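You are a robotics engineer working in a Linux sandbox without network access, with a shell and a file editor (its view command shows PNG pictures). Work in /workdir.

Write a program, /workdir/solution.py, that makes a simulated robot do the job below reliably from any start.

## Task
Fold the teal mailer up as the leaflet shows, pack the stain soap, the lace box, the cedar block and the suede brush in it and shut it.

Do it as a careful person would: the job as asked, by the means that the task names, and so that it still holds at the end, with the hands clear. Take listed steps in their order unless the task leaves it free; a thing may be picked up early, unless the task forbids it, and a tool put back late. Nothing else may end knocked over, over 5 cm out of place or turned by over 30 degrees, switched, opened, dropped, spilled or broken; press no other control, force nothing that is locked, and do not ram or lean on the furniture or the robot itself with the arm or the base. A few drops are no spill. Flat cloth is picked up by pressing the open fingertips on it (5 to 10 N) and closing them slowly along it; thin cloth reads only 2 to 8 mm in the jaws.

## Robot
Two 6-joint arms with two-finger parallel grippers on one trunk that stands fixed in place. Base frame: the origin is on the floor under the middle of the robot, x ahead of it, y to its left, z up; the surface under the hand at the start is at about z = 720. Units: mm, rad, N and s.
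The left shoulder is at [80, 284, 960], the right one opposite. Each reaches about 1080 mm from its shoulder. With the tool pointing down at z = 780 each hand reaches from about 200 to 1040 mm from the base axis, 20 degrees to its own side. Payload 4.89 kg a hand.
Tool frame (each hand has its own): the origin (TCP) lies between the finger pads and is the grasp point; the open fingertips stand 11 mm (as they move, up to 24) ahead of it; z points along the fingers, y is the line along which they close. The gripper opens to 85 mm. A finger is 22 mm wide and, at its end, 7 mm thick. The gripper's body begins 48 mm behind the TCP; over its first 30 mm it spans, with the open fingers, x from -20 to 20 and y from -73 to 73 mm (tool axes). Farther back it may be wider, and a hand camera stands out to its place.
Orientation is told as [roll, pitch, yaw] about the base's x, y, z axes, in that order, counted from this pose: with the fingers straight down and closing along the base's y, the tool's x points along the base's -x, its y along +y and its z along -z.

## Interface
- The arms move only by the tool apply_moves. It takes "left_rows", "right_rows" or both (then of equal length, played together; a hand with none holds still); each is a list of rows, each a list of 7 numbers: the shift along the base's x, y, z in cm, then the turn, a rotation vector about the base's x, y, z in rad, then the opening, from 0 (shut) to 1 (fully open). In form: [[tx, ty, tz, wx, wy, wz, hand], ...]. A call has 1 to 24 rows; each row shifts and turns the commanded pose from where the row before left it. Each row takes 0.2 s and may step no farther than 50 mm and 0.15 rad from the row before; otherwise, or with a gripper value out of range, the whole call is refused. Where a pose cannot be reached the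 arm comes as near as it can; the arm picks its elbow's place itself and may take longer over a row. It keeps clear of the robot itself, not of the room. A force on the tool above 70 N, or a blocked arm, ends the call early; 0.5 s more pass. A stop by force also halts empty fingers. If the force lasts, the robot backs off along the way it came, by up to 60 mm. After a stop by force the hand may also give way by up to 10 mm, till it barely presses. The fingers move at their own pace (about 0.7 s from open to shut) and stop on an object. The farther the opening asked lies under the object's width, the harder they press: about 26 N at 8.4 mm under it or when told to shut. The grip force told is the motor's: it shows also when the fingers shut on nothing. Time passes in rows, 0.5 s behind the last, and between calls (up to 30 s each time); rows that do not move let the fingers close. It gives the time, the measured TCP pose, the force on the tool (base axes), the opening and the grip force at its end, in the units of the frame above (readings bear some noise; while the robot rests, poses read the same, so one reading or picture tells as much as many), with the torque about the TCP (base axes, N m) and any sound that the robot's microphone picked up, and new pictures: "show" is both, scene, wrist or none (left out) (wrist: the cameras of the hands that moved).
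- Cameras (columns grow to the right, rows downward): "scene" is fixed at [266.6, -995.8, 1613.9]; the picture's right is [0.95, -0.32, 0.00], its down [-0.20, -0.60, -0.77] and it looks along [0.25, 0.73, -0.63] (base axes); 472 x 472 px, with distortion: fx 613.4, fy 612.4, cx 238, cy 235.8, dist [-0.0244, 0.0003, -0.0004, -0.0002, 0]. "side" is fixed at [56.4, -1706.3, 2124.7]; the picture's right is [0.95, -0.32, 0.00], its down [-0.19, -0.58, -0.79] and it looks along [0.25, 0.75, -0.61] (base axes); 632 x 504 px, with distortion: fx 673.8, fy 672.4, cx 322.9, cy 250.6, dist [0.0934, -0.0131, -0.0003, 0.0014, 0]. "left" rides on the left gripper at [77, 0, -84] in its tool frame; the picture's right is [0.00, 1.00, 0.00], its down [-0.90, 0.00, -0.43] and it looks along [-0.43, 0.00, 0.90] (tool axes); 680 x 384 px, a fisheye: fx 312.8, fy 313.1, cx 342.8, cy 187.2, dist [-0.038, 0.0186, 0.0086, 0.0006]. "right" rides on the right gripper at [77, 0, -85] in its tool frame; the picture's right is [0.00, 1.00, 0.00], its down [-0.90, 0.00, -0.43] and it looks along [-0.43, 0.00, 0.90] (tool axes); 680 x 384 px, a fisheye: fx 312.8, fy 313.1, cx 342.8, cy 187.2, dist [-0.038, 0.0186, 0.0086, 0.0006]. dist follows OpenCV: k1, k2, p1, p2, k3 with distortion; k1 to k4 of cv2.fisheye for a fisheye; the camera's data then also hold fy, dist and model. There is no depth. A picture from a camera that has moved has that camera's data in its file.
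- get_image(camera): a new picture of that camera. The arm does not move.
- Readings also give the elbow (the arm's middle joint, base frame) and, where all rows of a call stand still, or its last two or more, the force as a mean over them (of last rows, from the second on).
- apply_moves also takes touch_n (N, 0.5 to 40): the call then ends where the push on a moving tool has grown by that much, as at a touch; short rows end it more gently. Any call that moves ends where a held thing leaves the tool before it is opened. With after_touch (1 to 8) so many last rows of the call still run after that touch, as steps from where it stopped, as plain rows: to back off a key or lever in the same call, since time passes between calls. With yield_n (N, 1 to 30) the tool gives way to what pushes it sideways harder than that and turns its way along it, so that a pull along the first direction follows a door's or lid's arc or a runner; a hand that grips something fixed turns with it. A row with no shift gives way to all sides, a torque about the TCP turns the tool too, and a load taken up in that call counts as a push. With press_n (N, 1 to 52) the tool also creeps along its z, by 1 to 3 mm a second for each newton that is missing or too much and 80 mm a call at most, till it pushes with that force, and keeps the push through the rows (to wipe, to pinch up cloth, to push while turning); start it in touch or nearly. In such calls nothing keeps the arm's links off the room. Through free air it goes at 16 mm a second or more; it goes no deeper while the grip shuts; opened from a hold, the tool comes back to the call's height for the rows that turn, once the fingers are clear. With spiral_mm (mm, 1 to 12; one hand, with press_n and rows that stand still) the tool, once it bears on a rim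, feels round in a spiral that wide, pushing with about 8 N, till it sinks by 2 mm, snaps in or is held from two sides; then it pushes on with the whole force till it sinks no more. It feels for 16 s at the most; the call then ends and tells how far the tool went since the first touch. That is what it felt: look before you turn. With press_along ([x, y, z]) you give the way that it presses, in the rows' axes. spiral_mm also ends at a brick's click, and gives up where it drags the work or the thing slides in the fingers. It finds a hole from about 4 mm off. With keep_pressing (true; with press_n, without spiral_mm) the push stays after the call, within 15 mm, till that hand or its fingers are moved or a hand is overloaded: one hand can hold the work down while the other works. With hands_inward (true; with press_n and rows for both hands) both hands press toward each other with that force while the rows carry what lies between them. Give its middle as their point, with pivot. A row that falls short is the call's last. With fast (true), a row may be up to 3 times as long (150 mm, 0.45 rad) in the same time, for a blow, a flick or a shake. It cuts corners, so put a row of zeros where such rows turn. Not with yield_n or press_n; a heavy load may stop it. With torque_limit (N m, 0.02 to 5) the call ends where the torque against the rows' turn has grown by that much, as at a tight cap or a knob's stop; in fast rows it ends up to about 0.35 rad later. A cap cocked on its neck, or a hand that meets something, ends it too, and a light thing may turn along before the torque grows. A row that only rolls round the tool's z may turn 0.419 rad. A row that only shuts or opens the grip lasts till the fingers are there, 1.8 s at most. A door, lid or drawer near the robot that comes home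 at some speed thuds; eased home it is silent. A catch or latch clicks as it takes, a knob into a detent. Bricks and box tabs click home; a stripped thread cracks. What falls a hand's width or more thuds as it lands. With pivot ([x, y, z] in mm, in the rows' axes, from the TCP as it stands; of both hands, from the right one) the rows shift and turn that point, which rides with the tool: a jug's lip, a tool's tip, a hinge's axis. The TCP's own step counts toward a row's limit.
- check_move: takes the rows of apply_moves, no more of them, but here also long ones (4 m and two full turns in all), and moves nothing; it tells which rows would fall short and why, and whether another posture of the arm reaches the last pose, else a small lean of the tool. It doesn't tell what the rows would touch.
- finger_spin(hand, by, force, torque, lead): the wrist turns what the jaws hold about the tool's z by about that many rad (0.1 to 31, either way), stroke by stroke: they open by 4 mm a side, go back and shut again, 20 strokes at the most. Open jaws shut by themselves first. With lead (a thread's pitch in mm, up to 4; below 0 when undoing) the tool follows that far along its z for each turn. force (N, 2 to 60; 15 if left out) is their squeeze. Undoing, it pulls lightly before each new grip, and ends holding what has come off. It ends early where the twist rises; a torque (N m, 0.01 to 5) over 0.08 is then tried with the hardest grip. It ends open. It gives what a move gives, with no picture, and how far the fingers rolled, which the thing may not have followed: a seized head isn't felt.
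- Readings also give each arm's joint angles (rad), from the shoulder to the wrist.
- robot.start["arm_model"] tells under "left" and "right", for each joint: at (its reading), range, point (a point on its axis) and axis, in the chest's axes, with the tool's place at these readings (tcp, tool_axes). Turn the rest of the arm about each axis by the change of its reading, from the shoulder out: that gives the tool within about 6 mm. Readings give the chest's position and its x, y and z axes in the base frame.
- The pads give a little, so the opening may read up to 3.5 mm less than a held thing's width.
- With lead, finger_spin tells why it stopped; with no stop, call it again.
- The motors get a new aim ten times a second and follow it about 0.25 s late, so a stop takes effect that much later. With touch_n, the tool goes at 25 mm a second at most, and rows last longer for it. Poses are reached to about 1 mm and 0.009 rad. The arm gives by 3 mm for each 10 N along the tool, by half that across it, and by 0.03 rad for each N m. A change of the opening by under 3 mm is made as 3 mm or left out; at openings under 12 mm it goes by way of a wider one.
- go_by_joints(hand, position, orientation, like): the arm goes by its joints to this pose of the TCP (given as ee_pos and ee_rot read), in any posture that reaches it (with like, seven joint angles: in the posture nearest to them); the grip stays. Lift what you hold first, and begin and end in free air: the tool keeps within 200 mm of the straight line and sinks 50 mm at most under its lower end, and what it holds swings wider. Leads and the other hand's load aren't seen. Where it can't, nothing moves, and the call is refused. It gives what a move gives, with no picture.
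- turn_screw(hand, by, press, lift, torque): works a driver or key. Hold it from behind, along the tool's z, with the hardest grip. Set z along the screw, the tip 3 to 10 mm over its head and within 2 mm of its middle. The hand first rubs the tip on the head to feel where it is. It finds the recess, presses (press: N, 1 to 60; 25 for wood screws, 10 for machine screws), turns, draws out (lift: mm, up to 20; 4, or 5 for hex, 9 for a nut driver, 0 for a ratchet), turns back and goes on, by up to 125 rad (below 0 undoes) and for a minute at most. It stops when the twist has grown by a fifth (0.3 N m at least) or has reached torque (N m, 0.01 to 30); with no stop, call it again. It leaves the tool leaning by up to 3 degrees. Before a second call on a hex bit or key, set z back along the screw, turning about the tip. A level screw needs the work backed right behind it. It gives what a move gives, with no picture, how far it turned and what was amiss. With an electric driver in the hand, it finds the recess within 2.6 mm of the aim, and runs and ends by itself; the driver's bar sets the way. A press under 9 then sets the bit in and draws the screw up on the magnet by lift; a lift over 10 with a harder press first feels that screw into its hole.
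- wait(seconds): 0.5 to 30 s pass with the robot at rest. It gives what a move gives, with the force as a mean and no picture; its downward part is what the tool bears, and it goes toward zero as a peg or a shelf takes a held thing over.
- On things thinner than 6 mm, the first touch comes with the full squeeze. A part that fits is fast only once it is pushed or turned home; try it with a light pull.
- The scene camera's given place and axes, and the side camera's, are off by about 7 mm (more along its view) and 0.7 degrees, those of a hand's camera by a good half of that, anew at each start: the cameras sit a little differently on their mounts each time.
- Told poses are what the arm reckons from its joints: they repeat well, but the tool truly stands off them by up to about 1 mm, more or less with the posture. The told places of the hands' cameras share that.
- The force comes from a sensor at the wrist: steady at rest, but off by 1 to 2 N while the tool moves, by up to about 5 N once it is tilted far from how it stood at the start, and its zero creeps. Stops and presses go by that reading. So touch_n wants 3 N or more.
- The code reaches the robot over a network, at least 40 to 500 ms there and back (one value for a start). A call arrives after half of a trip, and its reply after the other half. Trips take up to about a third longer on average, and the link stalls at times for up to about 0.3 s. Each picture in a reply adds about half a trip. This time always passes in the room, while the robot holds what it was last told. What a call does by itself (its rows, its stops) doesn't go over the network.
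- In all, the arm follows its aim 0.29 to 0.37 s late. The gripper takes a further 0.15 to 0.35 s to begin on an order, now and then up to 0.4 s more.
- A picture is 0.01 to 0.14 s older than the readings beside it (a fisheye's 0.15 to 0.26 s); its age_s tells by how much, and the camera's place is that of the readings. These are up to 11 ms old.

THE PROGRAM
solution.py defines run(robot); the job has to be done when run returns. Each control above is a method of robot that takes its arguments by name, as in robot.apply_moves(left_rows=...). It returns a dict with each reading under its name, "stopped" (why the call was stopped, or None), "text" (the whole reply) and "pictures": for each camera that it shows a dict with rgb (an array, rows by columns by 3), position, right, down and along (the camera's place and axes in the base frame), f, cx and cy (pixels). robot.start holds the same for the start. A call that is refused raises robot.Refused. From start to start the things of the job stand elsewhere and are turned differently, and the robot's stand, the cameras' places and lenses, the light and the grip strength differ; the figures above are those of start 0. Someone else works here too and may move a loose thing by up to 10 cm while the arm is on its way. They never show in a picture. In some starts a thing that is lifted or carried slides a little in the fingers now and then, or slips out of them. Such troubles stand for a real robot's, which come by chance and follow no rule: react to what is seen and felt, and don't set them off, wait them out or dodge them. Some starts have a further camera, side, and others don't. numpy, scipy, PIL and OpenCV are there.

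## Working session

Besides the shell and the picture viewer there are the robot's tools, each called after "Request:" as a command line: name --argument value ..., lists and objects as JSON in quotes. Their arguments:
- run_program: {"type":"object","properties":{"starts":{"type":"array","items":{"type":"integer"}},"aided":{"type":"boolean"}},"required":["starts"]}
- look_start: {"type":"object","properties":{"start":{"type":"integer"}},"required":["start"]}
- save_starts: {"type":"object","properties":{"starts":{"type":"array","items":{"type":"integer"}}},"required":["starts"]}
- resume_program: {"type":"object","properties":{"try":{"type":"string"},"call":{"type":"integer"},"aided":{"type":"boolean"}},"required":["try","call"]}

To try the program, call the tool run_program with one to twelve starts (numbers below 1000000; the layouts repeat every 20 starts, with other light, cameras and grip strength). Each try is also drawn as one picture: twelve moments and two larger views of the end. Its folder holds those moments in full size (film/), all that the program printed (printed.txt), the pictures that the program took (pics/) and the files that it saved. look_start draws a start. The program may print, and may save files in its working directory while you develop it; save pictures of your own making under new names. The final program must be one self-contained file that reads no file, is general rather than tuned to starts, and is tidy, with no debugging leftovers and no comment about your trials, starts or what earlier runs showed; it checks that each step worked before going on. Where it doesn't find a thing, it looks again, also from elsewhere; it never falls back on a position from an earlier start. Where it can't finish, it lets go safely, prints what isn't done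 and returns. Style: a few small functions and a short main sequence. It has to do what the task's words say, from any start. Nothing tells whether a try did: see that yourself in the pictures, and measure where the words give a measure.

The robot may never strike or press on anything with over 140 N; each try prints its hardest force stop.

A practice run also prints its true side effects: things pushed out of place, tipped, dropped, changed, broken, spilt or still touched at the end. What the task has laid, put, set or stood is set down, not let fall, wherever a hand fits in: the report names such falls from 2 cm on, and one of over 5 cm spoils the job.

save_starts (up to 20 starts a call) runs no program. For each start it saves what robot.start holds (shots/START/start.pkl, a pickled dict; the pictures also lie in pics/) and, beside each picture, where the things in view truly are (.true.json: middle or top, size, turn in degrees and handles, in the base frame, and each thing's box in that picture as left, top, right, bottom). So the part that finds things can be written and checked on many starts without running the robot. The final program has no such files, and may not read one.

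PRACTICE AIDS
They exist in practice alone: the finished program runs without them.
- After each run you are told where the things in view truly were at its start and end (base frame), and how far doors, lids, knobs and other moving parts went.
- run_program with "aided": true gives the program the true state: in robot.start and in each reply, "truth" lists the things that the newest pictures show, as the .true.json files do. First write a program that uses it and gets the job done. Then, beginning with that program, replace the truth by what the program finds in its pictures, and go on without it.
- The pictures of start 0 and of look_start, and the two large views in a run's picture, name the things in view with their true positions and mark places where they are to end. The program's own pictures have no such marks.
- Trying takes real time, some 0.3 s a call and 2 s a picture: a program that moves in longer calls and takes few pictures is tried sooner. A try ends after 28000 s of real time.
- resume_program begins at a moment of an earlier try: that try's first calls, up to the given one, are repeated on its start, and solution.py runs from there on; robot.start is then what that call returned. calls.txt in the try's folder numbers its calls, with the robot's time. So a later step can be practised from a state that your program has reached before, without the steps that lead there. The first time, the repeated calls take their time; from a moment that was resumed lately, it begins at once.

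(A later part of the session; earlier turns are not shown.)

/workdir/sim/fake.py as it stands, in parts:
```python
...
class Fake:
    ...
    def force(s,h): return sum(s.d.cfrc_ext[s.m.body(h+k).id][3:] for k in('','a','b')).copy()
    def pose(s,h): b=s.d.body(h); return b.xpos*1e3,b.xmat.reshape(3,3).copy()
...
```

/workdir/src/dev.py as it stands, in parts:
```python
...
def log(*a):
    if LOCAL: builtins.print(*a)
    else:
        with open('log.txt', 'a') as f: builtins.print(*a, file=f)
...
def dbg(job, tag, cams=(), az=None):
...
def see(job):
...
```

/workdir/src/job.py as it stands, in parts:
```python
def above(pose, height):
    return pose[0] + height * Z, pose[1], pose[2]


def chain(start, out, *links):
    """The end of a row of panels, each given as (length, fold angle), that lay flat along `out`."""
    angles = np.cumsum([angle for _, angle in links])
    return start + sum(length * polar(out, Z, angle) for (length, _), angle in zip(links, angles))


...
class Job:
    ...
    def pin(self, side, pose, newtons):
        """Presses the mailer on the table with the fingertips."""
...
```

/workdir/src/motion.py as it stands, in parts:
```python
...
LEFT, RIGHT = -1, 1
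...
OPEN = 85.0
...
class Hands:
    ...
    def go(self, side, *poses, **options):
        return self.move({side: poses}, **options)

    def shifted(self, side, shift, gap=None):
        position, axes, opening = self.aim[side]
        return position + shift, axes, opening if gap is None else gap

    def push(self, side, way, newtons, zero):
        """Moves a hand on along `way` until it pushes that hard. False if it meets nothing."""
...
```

Request:
run_program --starts '[7]' --aided true

```text
start 7: the program crashed; ended at 150 s after 72 calls; force stops 0; side effects: none; picture: runs/013_start7/film.png
truly, at the start (base frame, mm): teal mailer middle [464.0, 8.0, 721.0], turned -87.0 degrees; stain soap middle [722.0, 366.0, 738.0], turned 76.0 degrees; teal mailer inside top [468.0, 9.0, 723.0], turned -87.0 degrees; lace box middle [649.0, 380.0, 737.0], turned 70.0 degrees; cedar block middle [580.0, 409.0, 737.0], turned 76.0 degrees; suede brush middle [507.0, 423.0, 737.0], turned 70.0 degrees; teal mailer back wall middle [555.0, 13.0, 721.0], turned to -0.0 degrees (shut 90.0, open 0.0); teal mailer lid middle [643.0, 18.0, 721.0], turned to -0.0 degrees (shut 90.0, open 0.0); teal mailer right back ear middle [560.0, -109.0, 721.0], turned to 0.0 degrees (shut 90.0, open 0.0); teal mailer right lid wing middle [651.0, -90.0, 721.0], turned to 0.0 degrees (shut 90.0, open 0.0); goods board middle [614.0, 395.0, 724.0], turned 73.0 degrees; teal mailer left back ear middle [546.0, 135.0, 721.0], turned to 0.0 degrees (shut 90.0, open 0.0); teal mailer right outer wall middle [471.0, -119.0, 721.0], turned to 0.0 degrees (shut 90.0, open 0.0); teal mailer left lid wing middle [638.0, 127.0, 721.0], turned to 0.0 degrees (shut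 90.0, open 0.0); teal mailer tuck flap middle [728.0, 23.0, 721.0], turned to -0.0 degrees (shut 90.0, open 0.0); teal mailer left outer wall middle [457.0, 136.0, 721.0], turned to 0.0 degrees (shut 90.0, open 0.0)
truly, at the end (base frame, mm): teal mailer middle [421.0, -62.0, 721.0], turned -84.0 degrees; stain soap middle [722.0, 366.0, 738.0], turned 76.0 degrees; teal mailer inside top [425.0, -62.0, 723.0], turned -84.0 degrees; lace box middle [649.0, 380.0, 737.0], turned 70.0 degrees; cedar block middle [580.0, 409.0, 737.0], turned 76.0 degrees; suede brush middle [507.0, 423.0, 737.0], turned 70.0 degrees; teal mailer back wall middle [495.0, -55.0, 748.0], turned to 64.6 degrees (shut 90.0, open 0.0); teal mailer right lid wing middle [542.0, -159.0, 830.0], turned to 0.0 degrees (shut 90.0, open 0.0); teal mailer right back ear middle [478.0, -147.0, 758.0], turned to 99.0 degrees (shut 90.0, open 0.0); teal mailer front wall middle [333.0, -70.0, 731.0], turned to 19.4 degrees (shut 90.0, open 0.0); teal mailer lid middle [532.0, -51.0, 829.0], turned to 0.9 degrees (shut 90.0, open 0.0); teal mailer left outer wall middle [409.0, 65.0, 722.0], turned to 0.0 degrees (shut 90.0, open 0.0); teal mailer right wall top middle [436.0, -221.0, 722.0], turned to 0.0 degrees (shut 90.0, open 0.0); teal mailer right outer wall middle [433.0, -189.0, 722.0], turned to 0.0 degrees (shut 90.0, open 0.0); teal mailer left back ear middle [483.0, 67.0, 746.0], turned to -1.0 degrees (shut 90.0, open 0.0); teal mailer right inner wall middle [439.0, -253.0, 722.0], turned to -0.0 degrees (shut 90.0, open 0.0)
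truly, parts that move: teal mailer back wall turns from 90 (shut) to 0 (open) degrees: -0 at the start, -0 to 137.1 on the way, 64.6 at the end; teal mailer lid turns from 90 (shut) to 0 (open) degrees: -0 at the start, -0 to 10.2 on the way, 0.9 at the end; teal mailer right back ear turns from 90 (shut) to 0 (open) degrees: 0 at the start, -3.9 to 172 on the way, 99 at the end; teal mailer right lid wing turns from 90 (shut) to 0 (open) degrees: 0 at the start, 0 to 0 on the way, 0 at the end; teal mailer left back ear turns from 90 (shut) to 0 (open) degrees: 0 at the start, -3.9 to 0.1 on the way, -1 at the end; teal mailer right outer wall turns from 90 (shut) to 0 (open) degrees: 0 at the start, 0 to 0.2 on the way, 0 at the end; teal mailer left lid wing turns from 90 (shut) to 0 (open) degrees: 0 at the start, 0 to 0 on the way, 0 at the end; teal mailer tuck flap turns from 90 (shut) to 0 (open) degrees: -0 at the start, -0 to 32.8 on the way, 27.1 at the end
Traceback (most recent call last):
  File "solution.py", line 320, in run
    j.ears(1); j.ears(-1)
               ~~~~~~^^^^
  File "solution.py", line 231, in ears
    hands.move({side: [hands.shifted(side, 70 * Z, 0), box.pose(190 * out - 40 * V + 90 * Z, 0, side * 90, 40 * out)],
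    ~~~~~~~~~~^^^^^^^^^^^^^^^^^^^^^^^^^^^^^^^^^^^^^^^^^^^^^^^^^^^^^^^^^^^^^^^^^^^^^^^^^^^^^^^^^^^^^^^^^^^^^^^^^^^^^^^^
  File "solution.py", line 88, in move
    raise Failed(self.reply["stopped"])
<run_path>.Failed: stopped in row 4 (left hand): the held thing left the tool; the commanded pose is now the measured one
```

```bash
cd /workdir && ./lg
```

```text
/workdir/runs/013_start7
pushed     t=19 |l [ 1 32  9] F[ 0.1  3.6 24.4] g85 |r [ 31 -79   4] F[  3.  -16.5   3.2] g66 
arc        t=23 |l [ 1 33  9] F[ 0.8  5.2 24.2] g85 |r [ 30 -51  51] F[ 0.2 -0.2 -0.6] g63 
peeled     t=25 |l [ 1 33  9] F[ 0.5  5.2 24.3] g85 |r [ 30 -89  50] F[ 0.4 -0.1 -0.3] g63 
over       t=32 |l [ 1 32  9] F[ 0.4  4.7 24.1] g85 |r [ 30 -35  32] F[-0.5 -1.4  0.1] g0 
held       t=43 |l [ 1 32  9] F[ 0.6  4.4 24.1] g85 |r [ 30 -35  32] F[-0.1 -0.9 -0.3] g0 
front done t=45 |l [ 1 32  9] F[ 0.1  4.4 24.1] g85 |r [ 30 -99  92] F[-0.1 -0.7 -0.4] g0 |box [0.4 7. ] 1.0 tilt 0 FW=19
slid       t=60 |l [-215  -31  190] F[ 0.6  0.5 -0.2] g85 |r [163  -3 190] F[ 0.3  0.3 -0.3] g85 
pushed     t=76 |l [-29  15   6] F[-4.9 -3.8 32.3] g85 |r [-40 257   6] F[-1.5 16.7 -0.1] g66 
arc        t=80 |l [-29  14   6] F[-2.1 -4.9 31.6] g85 |r [-40 223  47] F[-0.1 -0.2 -0.1] g64 
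peeled     t=82 |l [-29  14   6] F[-1.9 -5.4 32.2] g85 |r [-40 260  46] F[-0.9 -0.   0.2] g64 
behind     t=90 |l [-178    0    6] F[-0.4 -4.3 30.3] g85 |r [-40 304  12] F[-0.8 -0.3  0.8] g0 
raised     t=95 |l [-178    0    6] F[-0.8 -3.9 30. ] g85 |r [-40 -45 173] F[-0.9  1.1  2.7] g0 |box [ 0.9 -1.1] 0.0 tilt 0 BW=111 LID=10 TF=32
let go     t=98 |l [-178    0    6] F[-0.2 -4.8 30.4] g85 |r [-41 198  92] F[-1.5  1.1  3.3] g0 
over       t=103 |l [-178    0    6] F[-0.4 -4.  30. ] g85 |r [-20  28  36] F[-1.   4.4  8.6] g0 
held       t=113 |l [-178    0    6] F[-0.4 -3.6 29.8] g85 |r [-20  27  35] F[-1.2  3.2  7.1] g0 
back done  t=117 |l [-178    0    6] F[-1.6 -3.5 30. ] g85 |r [200  99 121] F[-1.4 -0.7  1.1] g0 |box [ 0.9 -1.1] 0.0 tilt 0 
ear        t=133 |l [-21  -5   7] F[-2.6 -3.4 26. ] g20 |r [ 54 -58  22] F[-2.7 -0.8  3.3] g0 
ear done   t=138 |l [-21  -5   7] F[-3.4 -3.  26.1] g20 |r [138 -24  23] F[-2.1 -2.1  1.8] g0 |box [0. 0.] 0.0 tilt 0 BW=79 FW=19
ear        t=144 |l [-21  -5   7] F[-2.5 -3.1 26.2] g20 |r [55 57 22] F[-2.1 -3.3  2.3] g0 
ear done   t=148 |l [-21  -4   7] F[-3. -3. 26.] g20 |r [138  22  22] F[-2.4 -1.8  2.1] g0 |box [0. 0.] 0.0 tilt 0 BW=65 FW=19 RBE=99
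                -side: [hands.shifted(-side, 90 * Z + box.axes @ -V * 15, 20), above(grip, 90), above(grip, 6)]})
                ^^^^^^^^^^^^^^^^^^^^^^^^^^^^^^^^^^^^^^^^^^^^^^^^^^^^^^^^^^^^^^^^^^^^^^^^^^^^^^^^^^^^^^^^^^^^^^^^^
  File "solution.py", line 88, in move
    raise Failed(self.reply["stopped"])
<run_path>.Failed: stopped in row 4 (left hand): the held thing left the tool; the commanded pose is now the measured one
```

View /workdir/runs/013_start7/film.png

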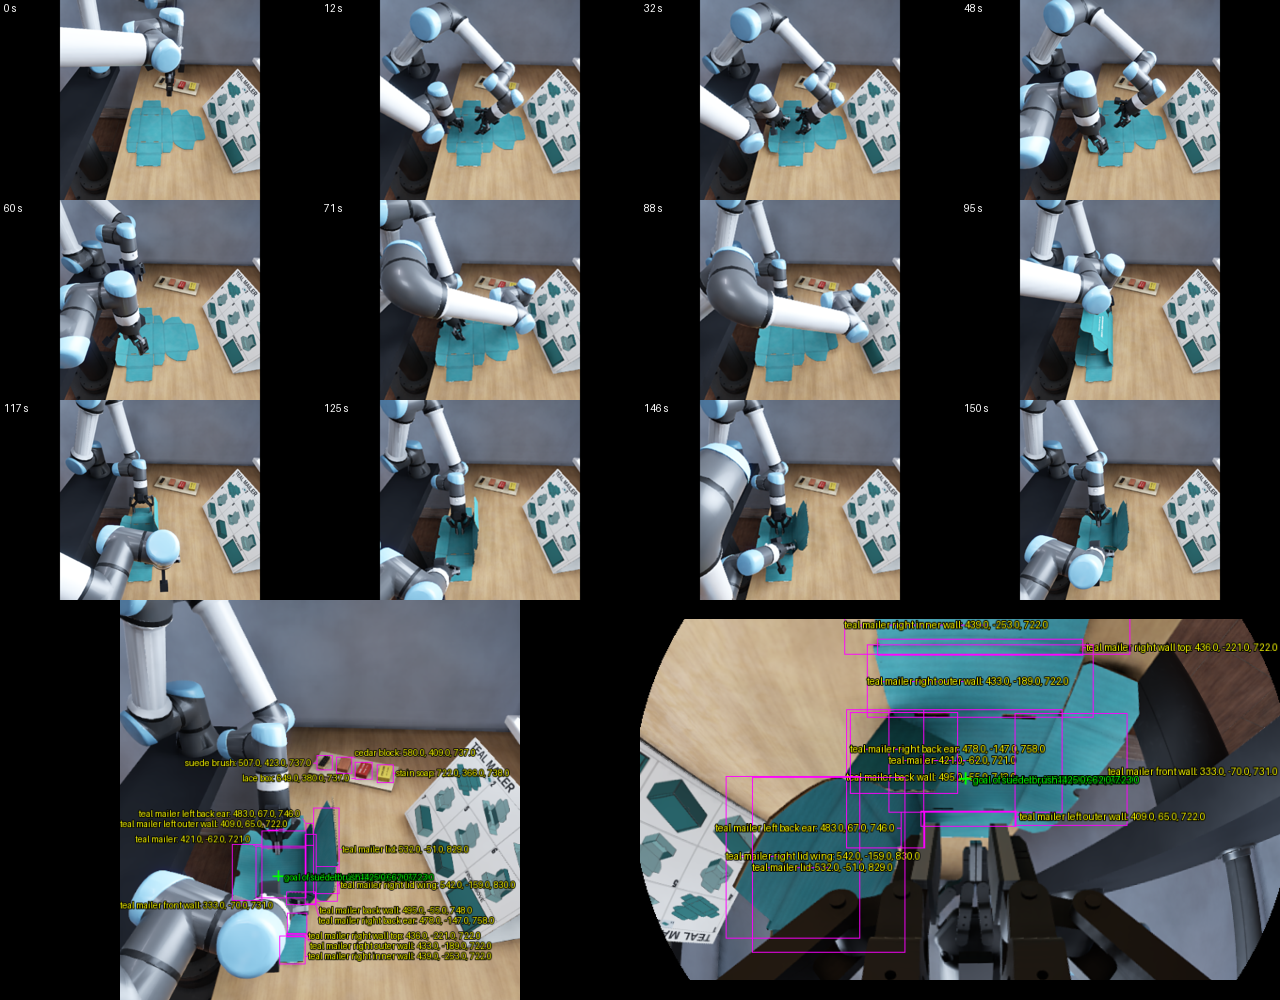

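```bash
cd /workdir && cat runs/013_start7/calls.txt | awk '{printf "%s:%s:%s ", $1,$2,substr($4,1,3)}'
```

```text
1:4.5:app 2:6.0:app 3:7.0:app 4:8.5:app 5:9.6:app 6:10.8:app 7:12.4:app 8:13.5:app 9:14.8:app 10:15.9:app 11:17.6:app 12:19.3:app 13:22.9:app 14:24.6:app 15:27.1:app 16:32.2:app 17:42.9:wai 18:45.0:app 19:45.2:get 20:47.4:app 21:47.6:get 22:50.2:app 23:51.4:app 24:52.7:app 25:53.8:app 26:56.5:app 27:57.7:app 28:60.0:app 29:60.1:get 30:61.7:app 31:65.6:app 32:67.0:app 33:68.1:app 34:69.3:app 35:70.4:app 36:71.5:app 37:72.7:app 38:74.4:app 39:75.5:app 40:76.5:app 41:80.2:app 42:81.7:app 43:85.5:app 44:86.6:app 45:87.8:app 46:88.9:app 47:90.0:app 48:95.1:app 49:95.3:get 50:98.5:app 51:102.8:app 52:113.4:wai 53:117.2:app 54:117.4:get 55:118.8:app 56:119.0:get 57:121.7:app 58:122.8:app 59:124.2:app 60:125.2:app 61:126.3:app 62:127.4:app 63:128.4:app 64:132.9:app 65:135.7:wai 66:137.7:app 67:138.0:get 68:143.5:app 69:146.2:wai 70:148.3:app 71:148.5:get 72:150.0:app 
```

```bash
cd /workdir && cat > exp/f2.py <<'E'
def run(robot):
    j=Job(robot); see(j); h=j.hands; b=j.box
    # reverse bending of the back wall
    h.go(LEFT,h.shifted(LEFT,20*Z),b.pose(-178*U+20*Z,OPEN,-90,-22*U)); j.pin(LEFT,b.pose(-178*U+7*Z,OPEN,-90,-22*U),25)
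    hinge=np.array([40,61.5,1.5])
    fi=lambda a:b.pose(chain(hinge,V,(45,a),(2,90))-7*V,0,90,-45*V+10*U)
    fo=lambda a:b.pose(chain(hinge,V,(46,a),(4,-90))+2*V+3*Z,0,90,50*V+10*U)
    h.go(RIGHT,b.pose(150*U+0*V+120*Z,0,90,20*U),fi(120))
    dbg(j,'start',('right',))
    for a in (72,65,55):
        h.go(RIGHT,fi(90),fi(a)); dbg(j,'back %d'%a,('right',))
        h.go(RIGHT,fi(110)); dbg(j,'free',('right',))
    h.go(RIGHT,b.pose(170*U+0*V+90*Z,0,90,40*U),b.pose(170*U+130*V+70*Z,0,90,40*V+20*U),above(fo(40),10))
    for a in (80,92):
        h.go(RIGHT,fo(60),fo(a)); dbg(j,'fwd %d'%a,('right',))
        h.go(RIGHT,fo(50)); dbg(j,'free',('right',))
    h.go(RIGHT,b.pose(190*U+130*V+70*Z,0,90,40*V+20*U),b.pose(185*U+60*Z,OPEN,90),b.pose(185*U+9*Z,OPEN,90))
    z=h.force(RIGHT); j.pin(RIGHT,b.pose(185*U+3*Z,OPEN,90),8)
    for k in range(3):
        h.go(RIGHT,h.shifted(RIGHT,b.axes@U*6),step=3); log('finger on card',(h.force(RIGHT)-z)@b.axes)
    h.go(LEFT,h.shifted(LEFT,40*Z))
    for n in (8,20):
        h.push(RIGHT,-Z,n,z)
        for k in range(2):
            h.go(RIGHT,h.shifted(RIGHT,b.axes@U*20),step=10); log('card on table',(h.force(RIGHT)-z)@b.axes); dbg(j,'drag',('right',))
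E
./mk f2
```

```text
(no output)
```

Request:
resume_program --try "013_start7" --call 56 --aided true

```text
start 7: the program ran to its end; ended at 169 s after 46 calls; force stops 0; side effects: parcel right inner is still touched; picture: runs/014_start7/film.png
truly, at the start (base frame, mm): teal mailer middle [464.0, 8.0, 721.0], turned -87.0 degrees; stain soap middle [722.0, 366.0, 738.0], turned 76.0 degrees; teal mailer inside top [468.0, 9.0, 723.0], turned -87.0 degrees; lace box middle [649.0, 380.0, 737.0], turned 70.0 degrees; cedar block middle [580.0, 409.0, 737.0], turned 76.0 degrees; suede brush middle [507.0, 423.0, 737.0], turned 70.0 degrees; teal mailer back wall middle [555.0, 13.0, 721.0], turned to -0.0 degrees (shut 90.0, open 0.0); teal mailer lid middle [643.0, 18.0, 721.0], turned to -0.0 degrees (shut 90.0, open 0.0); teal mailer right back ear middle [560.0, -109.0, 721.0], turned to 0.0 degrees (shut 90.0, open 0.0); teal mailer right lid wing middle [651.0, -90.0, 721.0], turned to 0.0 degrees (shut 90.0, open 0.0); goods board middle [614.0, 395.0, 724.0], turned 73.0 degrees; teal mailer left back ear middle [546.0, 135.0, 721.0], turned to 0.0 degrees (shut 90.0, open 0.0); teal mailer right outer wall middle [471.0, -119.0, 721.0], turned to 0.0 degrees (shut 90.0, open 0.0); teal mailer left lid wing middle [638.0, 127.0, 721.0], turned to 0.0 degrees (shut 90.0, open 0.0); teal mailer tuck flap middle [728.0, 23.0, 721.0], turned to -0.0 degrees (shut 90.0, open 0.0); teal mailer left outer wall middle [457.0, 136.0, 721.0], turned to 0.0 degrees (shut 90.0, open 0.0)
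truly, at the end (base frame, mm): teal mailer middle [430.0, -127.0, 721.0], turned -84.0 degrees; stain soap middle [722.0, 366.0, 738.0], turned 76.0 degrees; teal mailer inside top [434.0, -126.0, 723.0], turned -84.0 degrees; lace box middle [649.0, 380.0, 737.0], turned 70.0 degrees; cedar block middle [580.0, 409.0, 737.0], turned 76.0 degrees; suede brush middle [507.0, 423.0, 737.0], turned 70.0 degrees; teal mailer right inner wall middle [450.0, -317.0, 721.0], turned to 0.0 degrees (shut 90.0, open 0.0); teal mailer right wall top middle [447.0, -286.0, 722.0], turned to -0.0 degrees (shut 90.0, open 0.0); teal mailer left inner wall middle [411.0, 64.0, 722.0], turned to 0.3 degrees (shut 90.0, open 0.0); teal mailer right outer wall middle [443.0, -254.0, 722.0], turned to 0.0 degrees (shut 90.0, open 0.0); teal mailer left wall top middle [414.0, 32.0, 722.0], turned to -0.3 degrees (shut 90.0, open 0.0); teal mailer right back ear middle [512.0, -241.0, 748.0], turned to -1.0 degrees (shut 90.0, open 0.0); teal mailer right front ear middle [356.0, -257.0, 731.0], turned to 0.0 degrees (shut 90.0, open 0.0); teal mailer left outer wall middle [418.0, 0.0, 722.0], turned to 0.0 degrees (shut 90.0, open 0.0); teal mailer left back ear middle [487.0, 2.0, 748.0], turned to -1.0 degrees (shut 90.0, open 0.0); teal mailer left front ear middle [331.0, -14.0, 731.0], turned to 0.0 degrees (shut 90.0, open 0.0)
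truly, parts that move: teal mailer back wall turns from 90 (shut) to 0 (open) degrees: -0 at the start, -0 to 137.1 on the way, 79 at the end; teal mailer lid turns from 90 (shut) to 0 (open) degrees: -0 at the start, -0 to 10.2 on the way, 0.1 at the end; teal mailer right back ear turns from 90 (shut) to 0 (open) degrees: 0 at the start, -3.9 to 0 on the way, -1 at the end; teal mailer right lid wing turns from 90 (shut) to 0 (open) degrees: 0 at the start, 0 to 0.6 on the way, 0.6 at the end; teal mailer left back ear turns from 90 (shut) to 0 (open) degrees: 0 at the start, -3.9 to 0.1 on the way, -1 at the end; teal mailer right outer wall turns from 90 (shut) to 0 (open) degrees: 0 at the start, 0 to 0.2 on the way, 0 at the end; teal mailer left lid wing turns from 90 (shut) to 0 (open) degrees: 0 at the start, 0 to 0 on the way, 0 at the end; teal mailer tuck flap turns from 90 (shut) to 0 (open) degrees: -0 at the start, -0 to 32.8 on the way, 26.9 at the end
```

```bash
cd /workdir && ./lg
```

```text
/workdir/runs/014_start7
start      t=128 |l [-178    0    6] F[ 0.7 -4.2 26.7] g85 |r [40 29 40] F[ 0.1 -1.4 -0.7] g0 |box [0. 0.] 0.0 tilt 0 BW=79 LID=1
back 72    t=129 |l [-178    0    6] F[-0.5 -4.  26.6] g85 |r [40 66 45] F[-0.  -2.3 -0.8] g0 |box [0. 0.] 0.0 tilt 0 BW=77 LID=1
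free       t=131 |l [-178    0    6] F[-0.4 -4.1 26.8] g85 |r [41 37 44] F[-0.6 -0.7 -1.3] g0 |box [0. 0.] 0.0 tilt 0 BW=77 LID=1
back 65    t=132 |l [-178    0    6] F[-0.5 -3.8 27. ] g85 |r [40 71 43] F[ 0.4 -1.4 -1.5] g0 |box [0. 0.] 0.0 tilt 0 BW=70
free       t=134 |l [-178    0    6] F[-0.4 -3.7 27. ] g85 |r [40 37 44] F[-0.4 -1.2 -1. ] g0 |box [0. 0.] 0.0 tilt 0 BW=70
back 55    t=135 |l [-178    0    6] F[-0.5 -3.5 26.9] g85 |r [41 78 40] F[ 0.2 -2.9 -0.9] g0 |box [0. 0.] 0.0 tilt 0 BW=61
free       t=137 |l [-178    0    6] F[-0.5 -4.  27.2] g85 |r [40 37 44] F[-0.1 -1.3 -0.9] g0 |box [0. 0.] 0.0 tilt 0 BW=61
fwd 80     t=143 |l [-178    0    6] F[-0.7 -3.4 26.8] g85 |r [40 74 50] F[-2.3  1.   2.6] g0 |box [0. 0.] 0.0 tilt 0 BW=81
free       t=144 |l [-178    0    6] F[-0.6 -3.3 26.3] g85 |r [40 95 38] F[-1.4  0.8  3.5] g0 |box [0. 0.] 0.0 tilt 0 BW=79
fwd 92     t=146 |l [-178    0    6] F[-0.7 -3.2 27.1] g85 |r [40 65 51] F[-1.7  1.6  2.3] g0 |box [0. 0.] 0.0 tilt 0 BW=91
free       t=147 |l [-178    0    6] F[-0.5 -3.  26. ] g85 |r [40 95 38] F[-1.3  0.6  3.5] g0 |box [0. 0.] 0.0 tilt 0 BW=79
finger on card [-5.8 -0.4  9.8]
finger on card [-5.8 -0.6  9.8]
finger on card [-6.  -0.7  9.6]
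card on table [-3.9 -1.6  8.6]
drag       t=162 |l [-178    0   37] F[-0.1  1.1  0.1] g85 |r [222  -1   2] F[-3.9 -1.   8.7] g85 |box [16.1  0.3] 0.0 tilt 0 
card on table [-3.9 -0.5  8.5]
drag       t=164 |l [-178    0   37] F[-0.4  1.   0.2] g85 |r [242  -1   2] F[-3.9  0.1  8.6] g85 |box [32.2  0.6] 0.0 tilt 0 
card on table [-8.1 -1.5 18.1]
drag       t=166 |l [-178    0   37] F[-0.2  0.9  0.3] g85 |r [261   0   1] F[-8.1 -0.9 18.2] g85 |box [48.5  1.9] 0.0 tilt 0 
card on table [-6.9 -1.7 15.7]
drag       t=168 |l [-178    0   37] F[-0.2  0.9  0.2] g85 |r [281   0   0] F[-7.  -1.1 15.8] g85 |box [65.6  2.2] 0.0 tilt 0 
```

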